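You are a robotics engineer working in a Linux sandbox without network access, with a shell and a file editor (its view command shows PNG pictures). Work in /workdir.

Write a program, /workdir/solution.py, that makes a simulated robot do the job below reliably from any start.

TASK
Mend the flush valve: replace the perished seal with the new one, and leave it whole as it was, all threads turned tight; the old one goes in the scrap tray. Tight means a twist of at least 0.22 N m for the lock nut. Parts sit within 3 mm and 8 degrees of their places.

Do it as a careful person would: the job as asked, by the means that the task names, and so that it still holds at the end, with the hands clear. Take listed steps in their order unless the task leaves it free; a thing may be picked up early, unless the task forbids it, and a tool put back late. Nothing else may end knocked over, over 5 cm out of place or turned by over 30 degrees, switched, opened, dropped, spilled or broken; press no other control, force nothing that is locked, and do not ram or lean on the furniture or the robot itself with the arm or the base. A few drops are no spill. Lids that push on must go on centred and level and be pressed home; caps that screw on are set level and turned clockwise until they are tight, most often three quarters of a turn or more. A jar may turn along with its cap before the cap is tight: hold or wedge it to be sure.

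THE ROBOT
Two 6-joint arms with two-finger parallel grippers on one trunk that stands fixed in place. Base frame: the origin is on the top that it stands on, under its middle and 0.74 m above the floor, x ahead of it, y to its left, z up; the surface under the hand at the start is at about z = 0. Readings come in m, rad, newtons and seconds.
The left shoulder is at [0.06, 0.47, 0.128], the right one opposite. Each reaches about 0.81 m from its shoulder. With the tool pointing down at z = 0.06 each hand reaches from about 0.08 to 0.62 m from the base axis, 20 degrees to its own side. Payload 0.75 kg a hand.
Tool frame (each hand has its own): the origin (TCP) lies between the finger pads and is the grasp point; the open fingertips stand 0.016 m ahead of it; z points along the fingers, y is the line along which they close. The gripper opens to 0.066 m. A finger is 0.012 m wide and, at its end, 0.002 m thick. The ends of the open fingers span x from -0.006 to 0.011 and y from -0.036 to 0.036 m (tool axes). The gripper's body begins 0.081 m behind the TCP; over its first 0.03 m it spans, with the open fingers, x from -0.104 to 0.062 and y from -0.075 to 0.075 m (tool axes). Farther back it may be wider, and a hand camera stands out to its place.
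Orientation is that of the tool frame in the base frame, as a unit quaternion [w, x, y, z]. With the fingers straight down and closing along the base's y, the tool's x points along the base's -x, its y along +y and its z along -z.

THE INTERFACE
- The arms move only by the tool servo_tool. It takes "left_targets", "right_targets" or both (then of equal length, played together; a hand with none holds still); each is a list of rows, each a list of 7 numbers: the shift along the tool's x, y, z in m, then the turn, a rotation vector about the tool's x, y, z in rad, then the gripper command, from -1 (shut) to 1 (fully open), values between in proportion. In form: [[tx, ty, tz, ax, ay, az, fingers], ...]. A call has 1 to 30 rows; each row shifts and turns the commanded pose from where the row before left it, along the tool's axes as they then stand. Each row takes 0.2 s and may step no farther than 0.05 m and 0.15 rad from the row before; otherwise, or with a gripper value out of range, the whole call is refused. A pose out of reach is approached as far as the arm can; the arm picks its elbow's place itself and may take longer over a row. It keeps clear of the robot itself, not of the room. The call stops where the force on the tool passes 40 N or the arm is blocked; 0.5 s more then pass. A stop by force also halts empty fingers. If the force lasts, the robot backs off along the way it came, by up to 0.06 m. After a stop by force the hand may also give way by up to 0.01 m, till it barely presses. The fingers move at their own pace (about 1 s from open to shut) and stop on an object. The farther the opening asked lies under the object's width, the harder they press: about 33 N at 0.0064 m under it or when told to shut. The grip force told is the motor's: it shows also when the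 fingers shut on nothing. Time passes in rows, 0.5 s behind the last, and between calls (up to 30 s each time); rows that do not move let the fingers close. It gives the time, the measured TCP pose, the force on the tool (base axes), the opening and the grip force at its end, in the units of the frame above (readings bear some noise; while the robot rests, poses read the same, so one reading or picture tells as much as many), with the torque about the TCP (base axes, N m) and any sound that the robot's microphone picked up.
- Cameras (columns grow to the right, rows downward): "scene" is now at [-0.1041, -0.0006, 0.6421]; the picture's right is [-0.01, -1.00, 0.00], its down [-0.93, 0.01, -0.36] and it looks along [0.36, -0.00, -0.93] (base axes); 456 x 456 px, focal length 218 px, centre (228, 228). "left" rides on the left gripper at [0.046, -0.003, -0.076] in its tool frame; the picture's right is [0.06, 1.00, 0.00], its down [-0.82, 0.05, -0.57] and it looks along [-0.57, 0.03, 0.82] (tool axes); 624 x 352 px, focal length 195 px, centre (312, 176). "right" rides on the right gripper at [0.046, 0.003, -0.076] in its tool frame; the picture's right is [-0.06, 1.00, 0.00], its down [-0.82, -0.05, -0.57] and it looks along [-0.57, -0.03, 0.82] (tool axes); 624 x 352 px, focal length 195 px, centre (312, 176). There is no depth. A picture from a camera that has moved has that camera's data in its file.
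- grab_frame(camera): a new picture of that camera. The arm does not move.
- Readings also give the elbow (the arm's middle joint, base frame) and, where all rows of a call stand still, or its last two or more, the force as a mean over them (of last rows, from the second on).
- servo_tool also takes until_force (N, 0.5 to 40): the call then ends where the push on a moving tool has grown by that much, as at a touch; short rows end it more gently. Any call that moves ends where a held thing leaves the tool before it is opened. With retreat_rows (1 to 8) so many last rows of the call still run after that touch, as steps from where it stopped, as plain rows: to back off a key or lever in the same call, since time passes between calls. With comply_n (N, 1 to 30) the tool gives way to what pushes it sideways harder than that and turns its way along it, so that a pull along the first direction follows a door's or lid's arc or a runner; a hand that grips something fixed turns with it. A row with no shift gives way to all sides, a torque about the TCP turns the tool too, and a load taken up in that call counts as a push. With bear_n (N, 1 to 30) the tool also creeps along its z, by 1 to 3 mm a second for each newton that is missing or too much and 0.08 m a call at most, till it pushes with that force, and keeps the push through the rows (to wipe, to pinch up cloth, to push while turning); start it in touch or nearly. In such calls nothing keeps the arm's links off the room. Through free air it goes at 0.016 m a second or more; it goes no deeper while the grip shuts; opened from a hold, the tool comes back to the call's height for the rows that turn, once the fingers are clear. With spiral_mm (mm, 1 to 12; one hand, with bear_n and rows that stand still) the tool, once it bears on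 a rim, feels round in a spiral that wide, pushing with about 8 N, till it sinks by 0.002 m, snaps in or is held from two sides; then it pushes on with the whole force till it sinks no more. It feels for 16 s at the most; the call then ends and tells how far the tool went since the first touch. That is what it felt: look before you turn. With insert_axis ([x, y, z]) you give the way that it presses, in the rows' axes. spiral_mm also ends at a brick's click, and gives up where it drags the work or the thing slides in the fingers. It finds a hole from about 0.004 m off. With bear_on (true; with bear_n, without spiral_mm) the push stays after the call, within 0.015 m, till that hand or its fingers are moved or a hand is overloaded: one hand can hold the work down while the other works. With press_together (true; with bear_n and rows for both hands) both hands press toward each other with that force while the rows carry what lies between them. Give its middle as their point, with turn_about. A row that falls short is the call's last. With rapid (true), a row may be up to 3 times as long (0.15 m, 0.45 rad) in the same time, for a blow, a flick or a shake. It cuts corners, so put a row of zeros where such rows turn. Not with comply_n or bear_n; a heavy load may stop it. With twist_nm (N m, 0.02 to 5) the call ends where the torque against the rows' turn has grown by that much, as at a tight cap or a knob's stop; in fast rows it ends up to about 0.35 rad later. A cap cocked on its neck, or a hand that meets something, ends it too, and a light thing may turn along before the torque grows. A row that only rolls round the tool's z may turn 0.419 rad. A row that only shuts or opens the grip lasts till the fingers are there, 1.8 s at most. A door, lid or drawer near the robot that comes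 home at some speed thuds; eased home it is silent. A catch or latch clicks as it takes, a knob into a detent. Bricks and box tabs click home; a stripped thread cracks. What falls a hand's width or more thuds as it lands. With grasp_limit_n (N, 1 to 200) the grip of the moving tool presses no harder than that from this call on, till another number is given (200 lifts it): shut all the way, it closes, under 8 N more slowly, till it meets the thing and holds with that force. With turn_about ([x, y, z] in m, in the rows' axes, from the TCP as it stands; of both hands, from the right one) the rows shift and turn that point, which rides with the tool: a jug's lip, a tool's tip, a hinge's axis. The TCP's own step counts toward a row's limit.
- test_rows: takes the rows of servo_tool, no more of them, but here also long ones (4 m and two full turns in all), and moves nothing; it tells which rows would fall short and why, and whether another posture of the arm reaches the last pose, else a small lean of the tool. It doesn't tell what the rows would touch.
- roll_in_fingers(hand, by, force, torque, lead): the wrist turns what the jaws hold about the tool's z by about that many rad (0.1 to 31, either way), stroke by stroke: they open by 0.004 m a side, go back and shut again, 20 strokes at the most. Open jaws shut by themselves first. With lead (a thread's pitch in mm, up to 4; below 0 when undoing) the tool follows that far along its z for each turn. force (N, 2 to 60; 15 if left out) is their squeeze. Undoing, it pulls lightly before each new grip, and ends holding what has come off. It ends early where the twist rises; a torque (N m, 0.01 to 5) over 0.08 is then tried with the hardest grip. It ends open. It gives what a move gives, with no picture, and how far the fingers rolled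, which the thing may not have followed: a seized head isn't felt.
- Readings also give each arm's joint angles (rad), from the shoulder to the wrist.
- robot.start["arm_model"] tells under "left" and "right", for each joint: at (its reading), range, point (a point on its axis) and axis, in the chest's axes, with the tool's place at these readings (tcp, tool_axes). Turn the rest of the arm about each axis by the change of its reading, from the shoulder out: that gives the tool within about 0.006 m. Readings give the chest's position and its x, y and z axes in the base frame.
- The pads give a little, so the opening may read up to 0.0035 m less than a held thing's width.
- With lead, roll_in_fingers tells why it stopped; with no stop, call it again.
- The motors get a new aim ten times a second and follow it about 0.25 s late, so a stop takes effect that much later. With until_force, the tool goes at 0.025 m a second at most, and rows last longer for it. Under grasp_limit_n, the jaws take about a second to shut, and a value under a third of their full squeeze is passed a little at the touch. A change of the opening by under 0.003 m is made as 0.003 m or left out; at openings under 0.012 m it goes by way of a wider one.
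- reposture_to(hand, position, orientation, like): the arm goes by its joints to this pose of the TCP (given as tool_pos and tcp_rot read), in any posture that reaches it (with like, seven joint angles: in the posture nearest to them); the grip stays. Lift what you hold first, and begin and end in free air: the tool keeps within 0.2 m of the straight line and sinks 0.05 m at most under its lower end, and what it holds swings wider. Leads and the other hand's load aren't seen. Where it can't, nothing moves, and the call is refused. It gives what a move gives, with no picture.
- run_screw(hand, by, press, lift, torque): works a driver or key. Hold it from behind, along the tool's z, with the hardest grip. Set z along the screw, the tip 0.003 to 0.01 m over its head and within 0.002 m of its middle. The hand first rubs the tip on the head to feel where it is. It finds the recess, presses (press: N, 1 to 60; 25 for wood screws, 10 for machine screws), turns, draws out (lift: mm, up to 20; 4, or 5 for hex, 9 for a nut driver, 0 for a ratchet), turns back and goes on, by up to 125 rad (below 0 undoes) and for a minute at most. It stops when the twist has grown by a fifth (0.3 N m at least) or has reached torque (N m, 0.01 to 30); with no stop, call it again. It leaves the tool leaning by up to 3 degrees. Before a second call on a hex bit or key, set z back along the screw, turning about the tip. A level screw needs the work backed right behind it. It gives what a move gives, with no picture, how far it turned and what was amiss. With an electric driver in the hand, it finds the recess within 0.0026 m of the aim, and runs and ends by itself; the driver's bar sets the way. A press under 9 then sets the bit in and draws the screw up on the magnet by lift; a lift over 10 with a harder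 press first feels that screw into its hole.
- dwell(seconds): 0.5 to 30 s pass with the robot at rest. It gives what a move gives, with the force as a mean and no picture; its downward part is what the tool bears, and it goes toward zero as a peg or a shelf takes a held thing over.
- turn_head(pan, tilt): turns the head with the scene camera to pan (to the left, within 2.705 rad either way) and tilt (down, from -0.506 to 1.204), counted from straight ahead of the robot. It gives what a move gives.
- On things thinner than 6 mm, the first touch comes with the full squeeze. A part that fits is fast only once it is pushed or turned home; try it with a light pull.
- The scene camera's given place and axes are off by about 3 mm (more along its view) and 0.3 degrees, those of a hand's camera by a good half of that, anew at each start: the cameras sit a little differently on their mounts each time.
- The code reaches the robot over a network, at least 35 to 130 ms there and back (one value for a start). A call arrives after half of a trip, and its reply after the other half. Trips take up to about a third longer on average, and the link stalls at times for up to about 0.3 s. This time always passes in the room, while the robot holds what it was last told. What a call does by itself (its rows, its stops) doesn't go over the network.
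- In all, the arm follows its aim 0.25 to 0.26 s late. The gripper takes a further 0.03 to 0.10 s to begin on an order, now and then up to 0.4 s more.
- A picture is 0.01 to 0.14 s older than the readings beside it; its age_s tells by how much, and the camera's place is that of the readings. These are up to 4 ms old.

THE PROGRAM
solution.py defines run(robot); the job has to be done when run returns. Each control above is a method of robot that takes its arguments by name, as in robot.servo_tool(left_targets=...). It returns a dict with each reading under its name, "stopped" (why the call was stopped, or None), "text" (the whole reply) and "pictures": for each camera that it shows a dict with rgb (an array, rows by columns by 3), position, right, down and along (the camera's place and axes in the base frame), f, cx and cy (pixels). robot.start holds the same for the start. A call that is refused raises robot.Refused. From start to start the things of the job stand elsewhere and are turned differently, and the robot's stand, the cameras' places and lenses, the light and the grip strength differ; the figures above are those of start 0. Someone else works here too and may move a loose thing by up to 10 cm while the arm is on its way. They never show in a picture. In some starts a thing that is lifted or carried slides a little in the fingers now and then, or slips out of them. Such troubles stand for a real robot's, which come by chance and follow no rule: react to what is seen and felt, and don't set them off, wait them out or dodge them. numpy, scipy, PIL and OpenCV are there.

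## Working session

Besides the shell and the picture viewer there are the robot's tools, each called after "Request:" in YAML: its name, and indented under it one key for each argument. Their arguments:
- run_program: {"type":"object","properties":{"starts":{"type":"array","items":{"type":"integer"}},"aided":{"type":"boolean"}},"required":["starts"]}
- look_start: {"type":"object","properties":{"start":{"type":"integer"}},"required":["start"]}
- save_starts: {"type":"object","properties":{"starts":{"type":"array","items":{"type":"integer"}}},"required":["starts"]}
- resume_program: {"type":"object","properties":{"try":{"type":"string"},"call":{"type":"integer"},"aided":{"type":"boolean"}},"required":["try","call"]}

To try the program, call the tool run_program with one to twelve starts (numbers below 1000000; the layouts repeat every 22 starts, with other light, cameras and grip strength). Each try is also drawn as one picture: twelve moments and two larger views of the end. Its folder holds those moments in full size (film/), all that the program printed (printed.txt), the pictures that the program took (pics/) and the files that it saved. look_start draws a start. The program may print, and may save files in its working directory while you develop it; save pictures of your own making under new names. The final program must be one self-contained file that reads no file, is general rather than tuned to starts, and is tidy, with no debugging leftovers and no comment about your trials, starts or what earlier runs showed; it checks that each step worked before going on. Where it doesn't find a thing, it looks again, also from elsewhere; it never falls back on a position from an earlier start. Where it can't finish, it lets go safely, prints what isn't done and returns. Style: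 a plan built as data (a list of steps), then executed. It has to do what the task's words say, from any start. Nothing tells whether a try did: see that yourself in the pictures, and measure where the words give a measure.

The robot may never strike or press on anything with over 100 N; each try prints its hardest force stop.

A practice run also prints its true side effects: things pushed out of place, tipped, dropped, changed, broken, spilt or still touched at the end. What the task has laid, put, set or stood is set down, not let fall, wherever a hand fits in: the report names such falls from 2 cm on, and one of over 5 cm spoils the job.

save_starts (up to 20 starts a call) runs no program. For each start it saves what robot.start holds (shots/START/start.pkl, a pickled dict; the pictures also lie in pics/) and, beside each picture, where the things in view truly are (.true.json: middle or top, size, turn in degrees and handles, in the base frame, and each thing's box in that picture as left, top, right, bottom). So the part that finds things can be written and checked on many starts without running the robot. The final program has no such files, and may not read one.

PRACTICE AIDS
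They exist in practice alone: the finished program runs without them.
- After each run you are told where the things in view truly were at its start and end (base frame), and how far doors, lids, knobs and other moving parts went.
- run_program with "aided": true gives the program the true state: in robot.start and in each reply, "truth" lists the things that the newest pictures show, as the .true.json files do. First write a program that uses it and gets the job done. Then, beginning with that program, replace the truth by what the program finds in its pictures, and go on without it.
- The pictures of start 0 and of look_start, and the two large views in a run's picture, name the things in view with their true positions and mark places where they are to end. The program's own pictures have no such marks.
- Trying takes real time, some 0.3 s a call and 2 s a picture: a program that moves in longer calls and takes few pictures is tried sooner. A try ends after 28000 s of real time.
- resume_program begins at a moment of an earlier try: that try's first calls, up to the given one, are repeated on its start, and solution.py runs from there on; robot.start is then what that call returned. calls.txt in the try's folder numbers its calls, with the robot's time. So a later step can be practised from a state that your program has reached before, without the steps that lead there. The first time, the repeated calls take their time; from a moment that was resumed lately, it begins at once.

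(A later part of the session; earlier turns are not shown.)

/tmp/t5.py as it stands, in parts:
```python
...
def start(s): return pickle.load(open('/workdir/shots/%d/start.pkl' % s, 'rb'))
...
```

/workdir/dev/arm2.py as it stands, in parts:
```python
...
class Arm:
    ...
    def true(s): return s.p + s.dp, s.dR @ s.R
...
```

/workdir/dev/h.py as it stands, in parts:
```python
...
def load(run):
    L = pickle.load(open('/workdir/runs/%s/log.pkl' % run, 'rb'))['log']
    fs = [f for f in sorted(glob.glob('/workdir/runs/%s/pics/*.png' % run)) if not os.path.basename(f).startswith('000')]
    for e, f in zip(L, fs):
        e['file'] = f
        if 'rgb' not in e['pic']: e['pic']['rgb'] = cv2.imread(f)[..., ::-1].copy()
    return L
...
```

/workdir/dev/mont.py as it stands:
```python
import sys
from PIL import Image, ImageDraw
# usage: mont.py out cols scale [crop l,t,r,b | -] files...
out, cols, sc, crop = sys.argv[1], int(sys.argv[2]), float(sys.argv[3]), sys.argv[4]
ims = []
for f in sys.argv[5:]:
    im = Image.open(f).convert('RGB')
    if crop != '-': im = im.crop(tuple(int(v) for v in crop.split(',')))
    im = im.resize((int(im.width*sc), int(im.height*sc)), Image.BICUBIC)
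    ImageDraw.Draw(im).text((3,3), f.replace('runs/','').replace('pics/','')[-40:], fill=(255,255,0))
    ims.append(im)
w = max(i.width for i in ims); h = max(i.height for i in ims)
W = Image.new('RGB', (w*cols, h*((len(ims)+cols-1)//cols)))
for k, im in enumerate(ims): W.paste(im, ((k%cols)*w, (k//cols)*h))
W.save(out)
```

```bash
cd /workdir; cat src/c_fit.py; cat dev/arm2.py; cat dev/h.py
```

```text
# ---------------------------------------------------------------- fitting outlines to a picture

class View:
    """A picture, the pose of its camera and the pixels that something nearer covers."""

    def __init__(self, picture, camera):
        lab = cv2.cvtColor(picture['rgb'].astype(np.float32) / 255, cv2.COLOR_RGB2Lab)
        self.lab = cv2.GaussianBlur(lab, (0, 0), 0.6)
        self.rgb = picture['rgb']
        self.f = picture['f']
        self.centre = np.array([picture['cx'], picture['cy']]) - 0.5
        self.camera = camera
        self.covered = np.zeros(lab.shape[:2], np.uint8)

    def depth(self, points):
        return (points - self.camera.p) @ self.camera.R[:, 2]

    def pixels(self, points):
        c = (points - self.camera.p) @ self.camera.R
        return c[..., :2] / np.maximum(c[..., 2:], 1e-3) * self.f + self.centre

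    def cover(self, points, margin=3):
        """Marks the convex hull of these points as hiding what lies behind."""
        hull = cv2.convexHull(np.clip(self.pixels(points), -5000, 5000).round().astype(np.int32))
        cv2.fillConvexPoly(self.covered, hull, 1)
        cv2.polylines(self.covered, [hull], True, 1, 2 * margin)

    def cover_part(self, shape, pose):
        for r, low, high in shape.drums:
            self.cover(pose.carry(np.vstack([arc(r, low)[0], arc(r, high)[0]])))

    def shows(self, points):
        uv = self.pixels(points)
        height, width = self.covered.shape
        inside = (self.depth(points) > 0.02) & (uv > 3).all(-1) & (uv < (width - 4, height - 4)).all(-1)
        u, v = uv[inside].round().astype(int).T
        inside[inside] = self.covered[v, u] == 0
        return inside

    def sample(self, uv):
        uv = uv.astype(np.float32)
        return cv2.remap(self.lab, uv[..., 0], uv[..., 1], cv2.INTER_CUBIC, borderMode=cv2.BORDER_REPLICATE)


def camera_pose(picture):
    u, _, vt = np.linalg.svd(np.array([picture['right'], picture['down'], picture['along']], float).T)
    return Pose(picture['position'], u @ vt)


def behind(points, eye, drums, skin=0.0007):
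    """Which points lie within or behind one of these drums, which share the z axis."""
    ray = eye - points
    rise = np.where(abs(ray[:, 2]) < 1e-9, 1e-9, ray[:, 2])
    nearest = -(points[:, :2] * ray[:, :2]).sum(1) / np.maximum((ray[:, :2] ** 2).sum(1), 1e-12)
    hidden = np.zeros(len(points), bool)
    for r, low, high in drums:
        a, b = (low - points[:, 2]) / rise, (high - skin - points[:, 2]) / rise
        first, last = np.maximum(np.minimum(a, b), 0), np.minimum(np.maximum(a, b), 1)
        closest = points[:, :2] + np.clip(nearest, first, last)[:, None] * ray[:, :2]
        hidden |= (first < last) & (np.linalg.norm(closest, axis=1) < r - skin)
    return hidden


class Outline:
    """The edge points that a view should show of a stack of (shape, height), and how they move."""

    def __init__(self, view, stack, pose):
        eye = pose.R.T @ (view.camera.p - pose.p)
        edges = [(points + z * UP, tangents, k) for k, (shape, z) in enumerate(stack)
                 for points, tangents in shape.edges(eye - z * UP)]
        local, tangents = (np.vstack([edge[i] for edge in edges]) for i in (0, 1))
        edge_of = np.repeat(np.arange(len(edges)), [len(edge[0]) for edge in edges])
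        drums = np.vstack([shape.drums + (0, z, z) for shape, z in stack])
        points = pose.carry(local)
        keep = view.shows(points) & ~behind(local, eye, drums)
        points, tangents = points[keep], tangents[keep] @ pose.R.T
        self.view, self.count, self.edge = view, len(points), edge_of[keep]
        self.piece = np.array([edge[2] for edge in edges])[self.edge]
        self.uv = view.pixels(points)
        along = view.pixels(points + 1e-4 * tangents) - self.uv
        self.along = along / (np.linalg.norm(along, axis=1, keepdims=True) + 1e-12)
        self.normal = self.along[:, ::-1] * (1, -1)
        slant = -(self.normal * (self.uv - view.centre)).sum(1) / view.f
        pull = np.c_[self.normal, slant] @ view.camera.R.T * (view.f / view.depth(points))[:, None]
        self.slope = np.c_[pull, np.cross(points - pose.p, pull)]

    def contrast(self, reach):
        """The colour gradient across each point, every half pixel out to `reach`."""
        offsets = np.arange(-reach - 1, reach + 1.01, 0.5)
        line = self.uv[:, None] + offsets[:, None] * self.normal[:, None]
        profile = sum(self.view.sample(line + k * self.along[:, None]) for k in (-1, 0, 1)) / 3
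        return offsets[1:-1], np.linalg.norm(profile[:, 2:] - profile[:, :-2], axis=2)

    def candidates(self, reach):
        """Offset and strength of the three strongest edges across each point."""
        offsets, g = self.contrast(reach)
        left, middle, right = g[:, :-2], g[:, 1:-1], g[:, 2:]
        strength = np.where((middle >= left) & (middle > right) & (middle > 2.5), middle, 0)
        places = offsets[1:-1] + 0.25 * (left - right) / np.minimum(left - 2 * middle + right, -1e-6)
        best = np.argsort(-strength, axis=1)[:, :3]
        return np.take_along_axis(places, best, 1), np.take_along_axis(strength, best, 1)


def rough_fit(view, stack, pose, prior):
    """A cross-entropy search, within the prior, for the pose that puts most points on edges."""
    outline = Outline(view, stack, pose)
    if outline.count < 12:
        return pose
    play = np.sqrt(((outline.slope @ prior) * outline.slope).sum(1))
    reach = int(np.clip(3 * np.percentile(play, 90), 4, 36))
    offsets, g = outline.contrast(reach)
    g = np.minimum(g, 12)
    weight = np.linalg.inv(prior)
    random = np.random.default_rng(0)
    mean, cov = np.zeros(6), prior
    for blur in (4, 3, 3, 2, 2, 1.5, 1):
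        smooth = gaussian_filter1d(g, blur, axis=1)
        tries = random.multivariate_normal(mean, cov, 900, check_valid='ignore')
        index = np.clip(((tries @ outline.slope.T - offsets[0]) * 2).round().astype(int), 0, len(offsets) - 1)
        score = smooth[np.arange(outline.count), index].mean(1) - 0.03 * ((tries @ weight) * tries).sum(1)
        elite = tries[np.argsort(-score)[:45]]
        mean, cov = elite.mean(0), np.cov(elite.T) * 1.3
    return pose.nudged(mean)


class Fit:
    """The pose of a stack in a view, given a guess and its covariance.

    Beside the pose it solves for each loose part's play and for a small bias of each edge, so
    that `cov` is honest. `support` is, for each piece, the share of its outline that was found.
    """

    def __init__(self, view, stack, guess, prior):
        self.pose, self.cov = rough_fit(view, stack, guess, prior), prior
        self.support, self.counts, self.overall = np.zeros(len(stack)), np.zeros(len(stack), int), 0.0
        for gate in (3.0, 2.0, 1.5):
            outline = Outline(view, stack, self.pose)
            if outline.count < 12:
                break
            self.improve(outline, stack, guess, prior, gate)
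        self.delta = self.pose.minus(guess)

    def improve(self, outline, stack, guess, prior, gate):
        columns, deviations = [outline.slope], []
        for k, (shape, _) in enumerate(stack):
            columns.append(outline.slope[:, :2] * (outline.piece == k)[:, None])
            deviations += [shape.play * (k > 0) + 1e-6] * 2
        edges = np.unique(outline.edge)
        slope = np.hstack(columns + [outline.edge[:, None] == edges])
        stiffness = block_diag(np.linalg.inv(prior), np.diag(1 / np.r_[deviations, np.full(len(edges), 0.3)] ** 2))
        spent = np.r_[self.pose.minus(guess), np.zeros(len(stiffness) - 6)]
        places, strengths = outline.candidates(gate + 2)
        rows, step = np.arange(outline.count), np.zeros(len(stiffness))
        for _ in range(6):
            misses = places - (slope @ step)[:, None]
            pick = np.argmax(np.sqrt(strengths) * np.exp(-2 * np.minimum(abs(misses) / gate, 5) ** 2), 1)
            miss, strength = misses[rows, pick], strengths[rows, pick]
            weight = np.minimum(strength / 10, 1) * np.maximum(1 - (miss / gate) ** 2, 0) ** 2 / 0.5 ** 2
            cov = np.linalg.inv(slope.T @ (slope * weight[:, None]) + stiffness)
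            step = step + cov @ (slope.T @ (weight * miss) - stiffness @ (spent + step))
        found = (abs(miss) < 1) & (strength > 0)
        self.pose, self.cov, self.overall = self.pose.nudged(step[:6]), cov[:6, :6], found.mean()
        self.shifts = step[6:6 + 2 * len(stack)].reshape(-1, 2)
        self.counts = np.bincount(outline.piece, minlength=len(stack))
        self.support = np.bincount(outline.piece, found, len(stack)) / np.maximum(self.counts, 1)
        self.debug = (outline, miss + (slope @ step) - outline.slope @ step[:6], strength, found, step)
import time
UP = Z = np.array([0.0, 0.0, 1.0])
JOINTS = [0, 1, 3, 4, 5, 6]
SLACK = np.array([7.0, 8.0, 9.5, 6.0, 7.0, 8.0]) / 1000

def turn(v):
    return cv2.Rodrigues(np.asarray(v, float))[0]
def turn_of(R):
    return Rot.from_matrix(R).as_rotvec()
def hand_axes(heading, tilt=0.0):
    return turn([0, 0, heading]) @ turn([0, -tilt, 0]) @ np.diag([-1.0, 1.0, -1.0])

class Chain:
    def __init__(s, start, hand):
        m = start['arm_model'][hand]; chest = np.array(start['chest position'])
        s.at = np.array(m['at'])[JOINTS]; s.points = np.array(m['point'])[JOINTS] + chest
        s.axes = np.array(m['axis'])[JOINTS]; s.axes /= np.linalg.norm(s.axes, axis=1, keepdims=True)
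        s.tcp = np.array(m['tcp']) + chest; s.range = np.array(m['range'])[JOINTS]
        u, _, vt = np.linalg.svd(np.array(m['tool_axes']).T); s.R = u @ vt
    def forward(s, q):
        R, t = np.eye(3), np.zeros(3); A = []; O = []
        for j in range(6):
            a, o = R @ s.axes[j], R @ s.points[j] + t; A.append(a); O.append(o)
            Q = turn(a * (q[j] - s.at[j])); R, t = Q @ R, Q @ (t - o) + o
        p = R @ s.tcp + t; A = np.array(A); O = np.array(O)
        return p, R @ s.R, np.vstack([np.cross(A, p - O).T, A.T]), O
    def inverse(s, p, R, q):
        q = np.array(q, float)
        for _ in range(40):
            p0, R0, J, _ = s.forward(q); e = np.r_[p - p0, turn_of(R @ R0.T)]
            if np.linalg.norm(e) < 1e-4: break
            d = np.linalg.solve(J.T @ J + 1e-5 * np.eye(6), J.T @ e); q += d * min(1, .3 / abs(d).max())
        return q, np.linalg.norm(e)

LOG = []; MOVES = []
class Arm:
    def __init__(s, robot, hand, start=None):
        s.robot, s.hand = robot, hand
        s.chain = Chain(start or robot.start, hand); s.base = s.chain.points[0] * [1, 1, 0]
        s.read(robot.start); s.aim = s.q.copy(); s.g = 1.0
        s.dp, s.dR = np.zeros(3), np.eye(3)
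    def read(s, r):
        h = s.hand; s.r = r; w, x, y, z = r[h + '_tcp_rot']
        s.p, s.R = np.array(r[h + '_tool_pos'], float), Rot.from_quat([x, y, z, w]).as_matrix()
        s.F, s.T, s.w, s.gf = np.array(r[h + '_contact_force']), np.array(r[h + '_ft_torque']), r[h + '_grip_width'], r[h + '_grip_force']
        s.q = s.chain.inverse(s.p, s.R, np.array(r[h + '_joint angles'])[JOINTS])[0]
        return r
    def true(s): return s.p + s.dp, s.dR @ s.R
    def play(s, aims, grips, **kw):
        rows = []; p0, R0 = s.chain.forward(s.aim)[:2]
        for q, g in zip(aims, grips):
            p, R = s.chain.forward(q)[:2]
            shift, rv = R0.T @ (p - p0), turn_of(R0.T @ R)
            if np.linalg.norm(shift) < 2e-5: shift = np.zeros(3); rv = rv * (abs(rv) > 2e-4)
            rows.append([*map(float, shift), *map(float, rv), float(g)]); p0, R0 = p, R
        for i in range(0, len(rows), 30):
            r = s.read(s.robot.servo_tool(**{s.hand + '_targets': rows[i:i + 30]}, **kw))
            if r['stopped']: break
        s.aim = s.q.copy() if r['stopped'] else np.array(aims[-1]); s.g = grips[-1]
        if r['stopped']: print('STOP', r['stopped'])
        return r
    def move(s, *poses, g=None, step=0.04, free=True, **kw):
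        """poses: true (p, R) waypoints"""
        g = s.g if g is None else g
        p0, R0, q = s.p, s.R, s.q; lag = np.clip(s.aim - s.q, -SLACK, SLACK); aims = []
        for p, R in poses:
            p, R = np.array(p) - s.dp, s.dR.T @ R; rv = turn_of(R @ R0.T)
            n = max(1, int(np.ceil(max(np.linalg.norm(p - p0) / step, np.linalg.norm(rv) / 0.115))))
            for k in range(1, n + 1):
                qn, err = s.chain.inverse(p0 + (p - p0) * k / n, turn(rv * k / n) @ R0, q)
                lag = np.where(abs(qn - q) > 0.001, SLACK * np.sign(qn - q), lag); q = qn; aims.append(q + lag)
            p0, R0 = p, R
        q0 = s.q
        r = s.play(aims, [g] * len(aims), **kw)
        MOVES.append(dict(q0=q0, want=q, lag=lag, got=s.q, free=free, n=len(aims), ep=s.p - p0))
        if free and not r['stopped']:
            went = (abs(s.q - q0) > 0.004) & (abs(lag) > 0.99 * SLACK)
            s.aim = s.q + np.where(went, lag, np.clip(s.aim - s.q, -SLACK, SLACK))
        return r
    def settle(s, p, R, tol=0.0005, tries=3):
        out = []
        for k in range(tries + 1):
            pt, Rt = s.true(); e = pt - p; out.append((e * 1e3).round(1))
            if k == tries or (np.linalg.norm(e) < tol and np.linalg.norm(turn_of(Rt @ R.T)) < 0.012): break
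            s.move((p, R))
        print('  settle', *out)
    def grip(s, g, **kw):
        return s.play([s.aim], [g], **kw)
    def roll(s, angle, g=None, first=None):
        n = int(np.ceil(abs(angle) / 0.41)); g = s.g if g is None else g
        rows = ([[0, 0, 0, 0, 0, 0, first]] if first is not None else []) + [[0, 0, 0, 0, 0, angle / n, g]] * n
        q0 = s.q[5]; r = s.read(s.robot.servo_tool(**{s.hand + '_targets': rows})); s.g = g
        s.aim = s.aim + np.r_[np.zeros(5), angle * (1 if s.hand == 'right' else -1)]
        if r['stopped']: print('STOP', r['stopped']); s.aim = s.q.copy()
        return r
    # --- dev helpers
    def calibrate(s):
        e = dict(pic=s.robot.start['pictures'][s.hand], R=s.R, p=s.p, w=s.w)
        R0, p0 = cam_in_tool(e); sig = np.array([.002] * 3 + [.003] * 3); m = np.zeros((352, 624), bool)
        R, p = coarse(e['pic'], R0, p0, fmodel(s.w), m, sig, p0)
        s.Rc, s.pc, I = refine(e['pic'], R, p, fmodel(s.w), m, sig, p0)
        print('mount', s.pc, (abs(I['r']) < 1).mean())
    def shot(s, tag='', cam=None):
        cam = cam or s.hand; r = s.robot.grab_frame(camera=cam)
        e = dict(tag=tag, pic=r['pictures'][cam], p=s.p, R=s.R, q=s.q, w=s.w, F=s.F, T=s.T, truth=r.get('truth'), Rc=s.Rc, pc=s.pc, dp=s.dp, dR=s.dR, cam=cam, t=s.r['time_s'], hand=s.hand)
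        LOG.append(dict(e, pic={k: v for k, v in e['pic'].items() if k != 'rgb'})); save(); return e
    def fix(s, V, parts, tag='fix'):
        e = s.shot(tag); pt, Rt = s.true()
        R0, p0 = Rt @ s.Rc, pt + Rt @ s.pc - V; m = valve_model(DM, parts); mask = finger_mask(e)
        sig = np.array([.004, .004, .004, .025, .025, .025]); c0 = pt - V
        R, p = coarse(e['pic'], R0, p0, m, mask, sig, c0)
        R, p, I = refine(e['pic'], R, p, m, mask, sig * (2 if len(parts) > 1 else .3), c0)
        Rt = R @ s.Rc.T; pt = p - Rt @ s.pc + V
        s.dp, s.dR = pt - s.p, Rt @ s.R.T
        print(tag, 'dp', (s.dp * 1e3).round(1), 'dR', np.degrees(turn_of(s.dR)).round(2), 'in %.2f' % (abs(I['r']) < 1).mean(), 'tcp', ((pt - V) * 1e3).round(1))
        return e
    def tell(s, tag, V):
        pt, Rt = s.true(); print(tag, 't=%.0f' % s.r['time_s'], 'tcp', ((pt - V) * 1e3).round(1), 'F', s.F, 'T', s.T, 'w', s.w, 'gf', s.gf, [l for l in s.r['text'].split('\n') if 'sound' in l or 'hear' in l], flush=True)
def save(): pickle.dump(dict(log=LOG, moves=MOVES), open('log.pkl', 'wb'))
def brief(e, *names):
    return ' | '.join('%s %s y%d t%d' % (t['name'][-5:], (np.array(t['centre']) * 1e3).round().astype(int), t['yaw'], t['tilt']) for n in names for t in e['truth'] if t['name'] == n and 'centre' in t)
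FING = np.array([[8.37,3.11,13.81,17.41,22.13,-30.51],[9.08,0.15,15.73,2.1,0.01,15.52],[-2.17,0.22,13.55,-24.49,6.31,-47.93],[12.27,8.26,-45.89,19.29,9.42,-53.59],[16.62,9.1,-55.04,2.11,8.53,-55.34],[6.8,4.07,-25.52,8.1,8.52,-41.64]]).reshape(-1,2,3)/1e3
def fmodel(w):
    def model(eye):
        E=[line(*((seg+[0,w/2,0])*[1,sg,1]),n) for sg in (-1,1) for seg,n in zip(FING,[24,8,30,12,12,10])]
        P=np.vstack([e[0] for e in E]); return P,np.vstack([e[1] for e in E]),np.zeros(len(P))
    return model
# offline helpers
import pickle, glob, json, sys, os, time
for f in ('a_head', 'b_shapes', 'b2_dims', 'c_fit'): exec(open('/workdir/src/%s.py' % f).read())
np.set_printoptions(precision=2, suppress=True, linewidth=220)
def tile(ims, cols, path):
    h, w = max(i.shape[0] for i in ims), max(i.shape[1] for i in ims)
    W = np.zeros((h * ((len(ims) + cols - 1) // cols), w * cols, 3), np.uint8)
    for k, i in enumerate(ims): W[(k // cols) * h:(k // cols) * h + i.shape[0], (k % cols) * w:(k % cols) * w + i.shape[1]] = i
    cv2.imwrite(path, W[..., ::-1])
def draw(view, fits, sc=3, crop=None, text=''):
    im = cv2.resize(view.rgb, None, fx=sc, fy=sc, interpolation=cv2.INTER_CUBIC)
    m = cv2.resize(view.covered, None, fx=sc, fy=sc, interpolation=cv2.INTER_NEAREST)
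    im[cv2.morphologyEx(m, cv2.MORPH_GRADIENT, np.ones((2, 2))) > 0] = (255, 255, 0)
    for ft in fits:
        if not hasattr(ft, 'debug'): continue
        o, miss, st, found, step = ft.debug
        for (u, v), ok in zip(o.uv + o.normal * (o.slope @ step[:6])[:, None], found):
            cv2.circle(im, (int(round((u + .5) * sc - .5)), int(round((v + .5) * sc - .5))), 1, (255, 0, 255) if ok else (255, 0, 0) if 0 else (0, 255, 255), -1)
    if crop: im = im[crop[1] * sc:crop[3] * sc, crop[0] * sc:crop[2] * sc].copy()
    cv2.putText(im, text, (4, 14), cv2.FONT_HERSHEY_SIMPLEX, .5, (255, 255, 0), 1)
    return im
def load(run):
    L = pickle.load(open('/workdir/runs/%s/log.pkl' % run, 'rb'))['log']
    fs = [f for f in sorted(glob.glob('/workdir/runs/%s/pics/*.png' % run)) if not os.path.basename(f).startswith('000')]
    for e, f in zip(L, fs):
        e['file'] = f
        if 'rgb' not in e['pic']: e['pic']['rgb'] = cv2.imread(f)[..., ::-1].copy()
    return L
TN = {'nut': 'lock nut', 'head': 'valve head', 'float': 'half-flush float', 'cage': 'valve cage', 'tube': 'lift tube', 'old seal': 'perished seal', 'new seal': 'new seal', 'stand': 'flush valve stand', 'peg': 'seal peg', 'tray': 'scrap tray'}
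def tr(e, name):
    for t in e['truth']:
        if t['name'] == TN[name] and 'centre' in t: return t
FINGER_HULL = np.array([(9, 0, 16), (8, 3, 15), (-3, 0, 15), (-25, 6, -48), (8, 4, -25), (18, 23, -30), (20, 9, -54), (22, 45, -45), (-25, 45, -60)]) * MM
def cover_fingers(view, tool, w):
    for s in (-1, 1): view.cover(tool.carry((FINGER_HULL + [0, w / 2, 0]) * [1, s, 1]), 2)
```

```bash
cd /workdir; cat dev/e4.py; echo ------; cat dev/e5.py; echo -----; cat dev/e6.py | tail -60; ls /tmp/*.py; cat /tmp/t5.py
```

```text
def run(robot):
    t0=time.time()
    a = resume0(robot); V=a.V
    for stroke in range(8):
        a.grip(-1)
        t1=time.time()
        a.go(a.cp+0.0006*Z, rz(2.4)@a.cR, astep=0.3)
        t2=time.time()
        z0=a.p[2]
        a.go(a.cp+0.005*Z)
        t3=time.time()
        e=a.shot('turn'); print('lift %.1f'%((a.p[2]-z0)*1e3),'F',a.F,'w',a.w,((a.true()[0]-V)*1e3).round(1),brief(e,'lock nut','flush valve stand'),'times %.1f %.1f %.1f'%(t2-t1,t3-t2,time.time()-t3))
        if a.p[2]-z0>0.003: break
        a.go(a.cp-0.005*Z)
        a.grip(0.4)
        a.go(a.cp, rz(-2.4)@a.cR, astep=0.4)
    print(time.time()-t0)
    save()
------
NAMES = dict(nut='lock nut', head='valve head', float='half-flush float', cage='valve cage', tube='lift tube', seal='perished seal')
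ST = 'flush valve stand'
def run(robot):
    a = Arm(robot, 'right'); a.calibrate()
    T = {t['name']: t for t in robot.start['truth']}
    V = np.array(T['lock nut']['centre']) * [1, 1, 0]
    hd = np.arctan2(*(V - a.base)[[1, 0]]); D = hand_axes(hd); u = (V - a.base) / np.linalg.norm(V - a.base)
    spots = dict(nut=(.17, -.30), head=(.25, -.30), float=(.29, -.39), cage=(.20, -.40), tube=(.29, -.47))
    spots = {k: np.array([V[0] + x, y, 0]) for k, (x, y) in spots.items()}
    spots['tube'][0] -= 0.02; spots['tube'][1] = -0.465
    parts = ['nut', 'head', 'float', 'cage']
    a.move(([0.22, -0.3, 0.30], hand_axes(0.8)), (V + .235 * Z, D)); a.fix(V, parts)
    geo = dict(nut=(.191, .173, .22, .4), head=(.173, .153, .235, .9), float=(.135, .114, .24, 1), cage=(.117, .034, .29, 1), tube=(.150, .061, .295, .5))
    for name, (zg, zf, zl, g) in geo.items():
        if name != 'nut':
            a.move((V + .235 * Z, D), g=g); a.fix(V, parts, 'above ' + name)
            if name in ('head', 'float', 'tube'):
                a.move((V + .21 * Z - .05 * u, hand_axes(hd, .3))); a.shot('side ' + name)
                a.move((V + .235 * Z, D))
        a.move((V + (zg + .02) * Z, D), (V + zg * Z, D), g=g, step=0.025); a.settle(V + zg * Z, D)
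        e = a.fix(V, parts, 'at ' + name); a.settle(V + zg * Z, D, 0.0007)
        a.grip(-1); a.tell('gripped', V); e = a.shot('gripped ' + name)
        turned = 0
        for stroke in range(16):
            if name != 'nut' or stroke:
                z0 = a.p[2]; keep = a.aim.copy(); pt, Rt = a.true()
                a.move((pt + .005 * Z, Rt), free=False); rise = a.p[2] - z0
                e = a.shot('pull ' + name); print('turned %.2f rise %.1f' % (turned / 6.283, rise * 1e3), 'F', a.F, 'w', a.w, 'z %.1f' % (a.true()[0][2] * 1e3), brief(e, NAMES[name], 'lift tube', ST), flush=True)
                if rise > 0.003: break
                if name != 'nut' and stroke > 3: return
                a.play([keep], [-1])
                keep = a.aim.copy()
            a.roll(2.9 - a.aim[5], g=g, first=g)
            pt, Rt = a.true(); tgt = V + (zg + turned / 6.283 * .00125) * Z
            if np.linalg.norm(pt - tgt) > 0.0008: a.settle(tgt, Rt, 0.0008, 1)
            a.roll(-5.8, g=-1, first=-1); turned += 5.8
        pt, Rt = a.true()
        a.move((V + zl * Z, Rt), step=0.012, free=False); a.tell('lifted', V)
        e = a.shot('lifted ' + name); print(brief(e, *NAMES.values(), ST))
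        if name in parts: parts.remove(name)
        if abs(a.aim[5]) > 1: a.roll(-a.aim[5])
        for off in (0, .03, .06):
            a.move((V + zl * Z + off * u, D)); e = a.shot('held %s %.2f' % (name, off))
        P = spots[name]; Dp = hand_axes(np.arctan2(*(P - a.base)[[1, 0]])); h = zg - zf
        a.move((V + zl * Z, D), (P + zl * Z, Dp), (P + (h + .02) * Z, Dp)); e = a.shot('over park ' + name); print(brief(e, NAMES[name]))
        a.move((P + (h - .003) * Z, Dp), step=0.006, free=False); a.tell('down', P); e = a.shot('down ' + name); print(brief(e, NAMES[name]))
        a.grip(1); a.shot('released ' + name)
        a.move((P + (h + .05) * Z, Dp)); e = a.shot('parked ' + name); print(brief(e, NAMES[name]), flush=True)
        a.move((P + .235 * Z, Dp))
    a.move((V + .235 * Z, D)); a.fix(V, parts, 'above seal')
    a.move((V + .12 * Z - .07 * u + .1 * Z, D), (V + .11 * Z - .07 * u, hand_axes(hd, .35))); a.shot('side seal')
    a.move((V + .24 * Z - .07 * u, D))
    G = hand_axes(0.0, -np.radians(42)); off = G @ [.004, 0, .010]; X = np.array([1., 0, 0])
    a.move((V + .24 * Z, D), (V + .22 * Z - off, G)); print(a.q); a.fix(V, parts, 'tilted top')
    a.move((V + .14 * Z - off, G)); a.fix(V, parts, 'tilted mid')
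    a.move((V + .08 * Z - off, G), step=0.02); a.settle(V + .08 * Z - off, G); a.fix(V, parts, 'tilted low')
    a.move((V + .0585 * Z - off, G), step=0.01); a.settle(V + .0585 * Z - off, G); a.shot('at seal'); print(a.q)
    a.grip(-1, grasp_limit_n=12); a.tell('gripped', V); e = a.shot('gripped seal'); print(brief(e, NAMES['seal'], ST))
    for z in (.08, .12, .16, .2, .22):
        a.move((V + z * Z - off, G), step=0.01, free=False); a.tell('lift', V + z * Z - off); e = a.shot('seal lift'); print(brief(e, NAMES['seal'], ST))
    a.move((V + .21 * Z - off + .02 * X, G)); a.shot('seal beside')
    a.shot('scene', 'scene')
    save()
-----
def run(robot):
    a = Arm(robot, 'right'); b = Arm(robot, 'left')
    T = {t['name']: t for t in robot.start['truth']}
    V = np.array(T['lock nut']['centre']) * [1, 1, 0]
    hd = np.arctan2(*(V - a.base)[[1, 0]]); D = hand_axes(hd)
    REC = []; rng = np.random.default_rng(1)
    def play(aims, tag):
        r = a.play(aims, [1.0] * len(aims)); REC.append(dict(tag=tag, aims=np.array(aims), q=a.q.copy(), qr=np.array(r['right_joint angles'])[JOINTS], t=r['time_s'], F=a.F, T=a.T, p=a.p, R=a.R))
    def path(p, R, step=0.04):
        p0, R0 = a.chain.forward(a.aim)[:2]; rv = turn_of(R @ R0.T); q = a.aim; out = []
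        n = max(1, int(np.ceil(max(np.linalg.norm(p - p0) / step, np.linalg.norm(rv) / 0.115))))
        for k in range(1, n + 1):
            q = a.chain.inverse(p0 + (p - p0) * k / n, turn(rv * k / n) @ R0, q)[0]; out.append(q)
        return out
    play(path(np.array([0.22, -0.3, 0.30]), hand_axes(0.8)), 'go'); play(path(V + .25 * Z, D), 'go'); play([a.aim], 'rest'); play([a.aim] * 5, 'rest')
    q0 = a.aim.copy()
    for k in range(22): play([q0 + rng.uniform(-.018, .018, 6)], 'A')
    for k in range(16):
        q = q0 + rng.uniform(-.018, .018, 6); play([a.aim + (q - a.aim) * i / 6 for i in range(1, 7)], 'B')
        if k % 4 == 0: play([a.aim] * 3, 'rest')
    for k in range(14):
        q = q0 + rng.uniform(-.018, .018, 6); play([q + d / 1e3 * np.array([1, 1, -1, 1, 1, 1]) for d in (0, 12, -10, 8, -6, 3, 0)], 'C')
    for j in range(2):
        for k in list(range(1, 9)) + list(range(7, -9, -1)) + list(range(-7, 1)):
            if j == 0: play([q0 + k * .003], 'stair')
    play([q0], 'go')
    for z in (.26, .27, .28, .30, .32, .34, .32, .30, .28, .27, .26, .25, .24): play(path(V + z * Z, D, 0.01), 'D')
    pickle.dump(dict(rec=REC, start={k: v for k, v in robot.start.items() if k != 'pictures'}), open('rec.pkl', 'wb'))
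    a.move(([0.25, -0.15, 0.3], hand_axes(0.8)), ([0.33, -0.12, 0.25], hand_axes(0)))
    b.move(([0.33, 0.25, 0.33], hand_axes(-np.pi / 2, 0.5)), ([0.33, 0.12, 0.33], hand_axes(-np.pi / 2, 0.85)))
    b.shot('side'); print(a.p, a.R, b.p, b.R)
    a.move(([0.33, -0.12, 0.25], hand_axes(np.pi / 2))); b.shot('front'); print(a.p, a.R)
/tmp/m.py
/tmp/t.py
/tmp/t1.py
/tmp/t2.py
/tmp/t3.py
/tmp/t4.py
/tmp/t5.py
exec(open('/workdir/dev/h.py').read())
from scipy.optimize import least_squares
src = open('/workdir/dev/arm2.py').read(); Rot = Rotation; JOINTS = [0, 1, 3, 4, 5, 6]
exec(src[src.index('class Chain'):src.index('LOG = []')])
O = pickle.load(open('/tmp/poses.pkl', 'rb'))
def start(s): return pickle.load(open('/workdir/shots/%d/start.pkl' % s, 'rb'))
def loads(ch, q):
    p, R, J, Og = ch.forward(q); A = J[3:].T
    pts = [(Og[1] + Og[2]) / 2, (Og[2] + Og[4]) / 2, Og[4] + .5 * (p - Og[4]) - .01 * R[:, 0]]; m = [1.0, 1.0, .9]; first = [1, 2, 5]
    return np.array([sum(A[j] @ np.cross(x - Og[j], [0, 0, -9.8 * mm]) for x, mm, fj in zip(pts, m, first) if j <= fj) for j in range(6)])
for run in sorted({o['run'] for o in O}):
    S = [o for o in O if o['run'] == run and o['ov'] > .85 and (run[:3] == '005' or not ('nut' in o['tag'] and o['held'] is None or o['tag'] == 'fix'))]
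    ch = Chain(start(S[0]['s']), 'right'); ld = [loads(ch, o['q']) for o in S]
    def res(x, mode, raw=False):
        V = Pose([x[6], x[7], 0], turn([0, 0, x[8]])); r = []
        for o, l in zip(S, ld):
            p, R = ch.forward(o['q'] + x[:6] + x[9:15] * l)[:2]; cam = Pose(p, R) @ Pose(*o['mount']) @ Pose(x[15:18], turn(x[18:21]))
            pred = Pose(*o['cam']) @ cam.inverse() @ V; d = Pose(*o['fitpose']).minus(pred)
            A = lever(Pose(*o['tool']).p - pred.p); d = A @ d; C = A @ o['cov'] @ A.T
            if raw: r.append(np.r_[d * 1e3, np.sqrt(np.diag(C)) * 1e3]); continue
            r.append(np.linalg.solve(np.linalg.cholesky(C + spread(.0005, .0005, .004, .004)), d))
        if raw: return np.array(r)
        return np.r_[np.concatenate(r), x[:6] / .04, (x[6:8] - S[len(S) // 2]['Vt'][0][:2]) / .0005, (x[8] - turn_of(S[len(S) // 2]['Vt'][1])[2]) / .008, x[9:15] / (np.array([1, 1, 1, 5, 5, 5]) * .01 if mode else 1e-6), x[15:18] / .0003, x[18:21] / .002]
    for mode in (0, 1):
        x0 = np.zeros(21); x0[6:8] = S[0]['Vt'][0][:2]
        x = least_squares(res, x0, args=(mode,), loss='soft_l1', x_scale=.001).x; r = res(x, mode, True)
        print(run, mode, 'dq', x[:6] * 1e3, 'flex', x[9:15] * 1e3, 'rms', np.sqrt((r[:, :6] ** 2).mean(0)), 'mount', x[15:] * 1e3)
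    if run in sys.argv:
        for o, rr in zip(S, r): print('   %-28s' % o['tag'], rr[:6], rr[6:], o['q'])
```

View /workdir/start0/pics/000_scene.png

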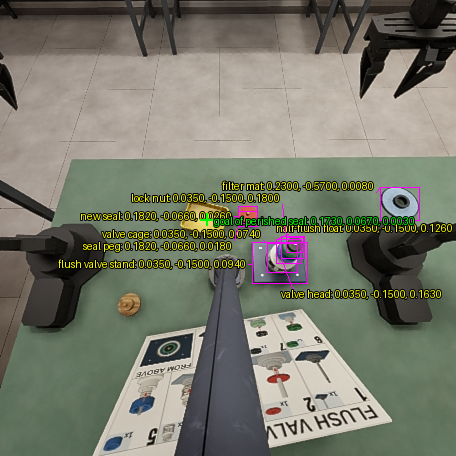

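View /workdir/start0/pics/000_right.png

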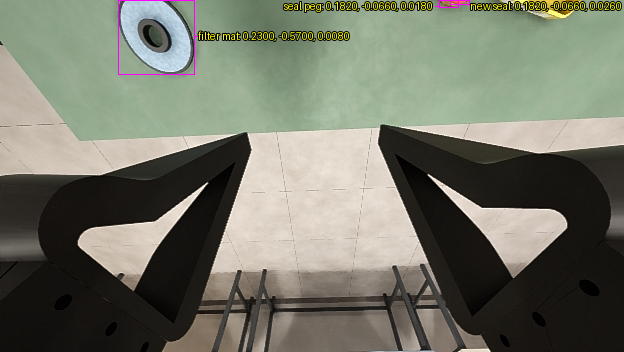

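```bash
cd /workdir; cat > /tmp/lay.py <<'E'
import json,glob,pickle,numpy as np
np.set_printoptions(precision=3,suppress=True,linewidth=200)
for s in range(24):
    T={}
    for f in glob.glob('/workdir/shots/%d/**/*.true.json'%s,recursive=True):
        d=json.load(open(f))
        for t in (d if isinstance(d,list) else d.get('things',d)):
            T[t['name']]=t
    st=pickle.load(open('/workdir/shots/%d/start.pkl'%s,'rb'))
    g=lambda n: np.array(T[n].get('centre',T[n].get('top',[0,0,0])))[:2] if n in T else None
    print(s,'V',g('lock nut'),'seal',g('new seal'),'tray',g('scrap tray'),T['scrap tray'].get('yaw'),'spare',g('spare peg'),'mat',g('filter mat'),'leaf',g('flush valve leaflet'), 'R',np.array(st['right_tool_pos']),'L',np.array(st['left_tool_pos']), T['flush valve stand'].get('yaw'))
print(json.dumps(T,indent=0)[:3000])
print(st['arm_model'])
print({k:v for k,v in st.items() if k not in('pictures','arm_model')})
E
python3 /tmp/lay.py
```

```text
0 V [ 0.035 -0.15 ] seal [ 0.182 -0.066] tray [0.173 0.067] 74.0 spare None mat [ 0.23 -0.57] leaf None R [ 0.292 -0.301  0.353] L [0.3   0.469 0.324] 90.0Traceback (most recent call last):
  File "/tmp/lay.py", line 11, in <module>
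    print(s,'V',g('lock nut'),'seal',g('new seal'),'tray',g('scrap tray'),T['scrap tray'].get('yaw'),'spare',g('spare peg'),'mat',g('filter mat'),'leaf',g('flush valve leaflet'), 'R',np.array(st['right_tool_pos']),'L',np.array(st['left_tool_pos']), T['flush valve stand'].get('yaw'))
                                                                                                                                                                                                                                                         ~^^^^^^^^^^^^^^^^^^^^^
KeyError: 'flush valve stand'
```

```bash
cd /workdir; ls shots/1 shots/1/*; python3 dev/mont.py /tmp/m1.png 4 1 - shots/1/pics/*scene.png shots/2/pics/*scene.png shots/3/pics/*scene.png shots/5/pics/*scene.png shots/7/pics/*scene.png shots/10/pics/*scene.png shots/12/pics/*scene.png shots/15/pics/*scene.png; cat runs/009_start0/calls.txt | tail -30
```

```text
shots/1/start.pkl

shots/1:
pics
start.pkl

shots/1/pics:
000_left.json
000_left.png
000_left.true.json
000_right.json
000_right.png
000_right.true.json
000_scene.json
000_scene.png
000_scene.true.json
209 223.5 s servo_tool
210 227.7 s servo_tool
211 227.8 s grab_frame
212 228.8 s servo_tool
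213 228.9 s grab_frame
214 230.3 s servo_tool
215 231.1 s servo_tool
216 231.9 s servo_tool
217 232.7 s servo_tool
218 232.7 s grab_frame
219 233.9 s servo_tool
220 234.7 s servo_tool
221 235.5 s servo_tool
222 236.3 s servo_tool
223 236.3 s grab_frame
224 237.9 s servo_tool
225 238.0 s grab_frame
226 239.4 s servo_tool
227 239.5 s grab_frame
228 241.9 s servo_tool
229 242.0 s grab_frame
230 243.8 s servo_tool
231 243.9 s grab_frame
232 245.9 s servo_tool
233 246.0 s grab_frame
234 247.9 s servo_tool
235 248.0 s grab_frame
236 248.8 s servo_tool
237 248.8 s grab_frame
238 248.9 s grab_frame
```

```bash
cd /workdir; cat > /tmp/lay.py <<'E'
import json,glob,pickle,numpy as np
np.set_printoptions(precision=3,suppress=True,linewidth=200)
for s in range(24):
    T={}
    for f in glob.glob('/workdir/shots/%d/**/*.true.json'%s,recursive=True):
        d=json.load(open(f))
        for t in (d if isinstance(d,list) else d.get('things',d)):
            if 'centre' in t: T[t['name']]=t
    st=pickle.load(open('/workdir/shots/%d/start.pkl'%s,'rb'))
    g=lambda n: np.array(T[n].get('centre',T[n].get('top',[0,0,0])))[:2] if n in T else None
    print(s,'V',g('lock nut'),'seal',g('new seal'),'tray',g('scrap tray'),T['scrap tray'].get('yaw'),'spare',g('spare peg'),'mat',g('filter mat'),'leaf',g('flush valve leaflet'), 'R',np.array(st['right_tool_pos']),'L',np.array(st['left_tool_pos']), T.get('flush valve stand',{}).get('yaw'))
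    if s==0: T0=T
for t in T0.values(): print(json.dumps(t))
print(st['arm_model'])
print({k:v for k,v in st.items() if k not in('pictures','arm_model')})
E
python3 /tmp/lay.py
```

```text
Traceback (most recent call last):
  File "/tmp/lay.py", line 11, in <module>
    print(s,'V',g('lock nut'),'seal',g('new seal'),'tray',g('scrap tray'),T['scrap tray'].get('yaw'),'spare',g('spare peg'),'mat',g('filter mat'),'leaf',g('flush valve leaflet'), 'R',np.array(st['right_tool_pos']),'L',np.array(st['left_tool_pos']), T.get('flush valve stand',{}).get('yaw'))
                                                                          ~^^^^^^^^^^^^^^
KeyError: 'scrap tray'
```

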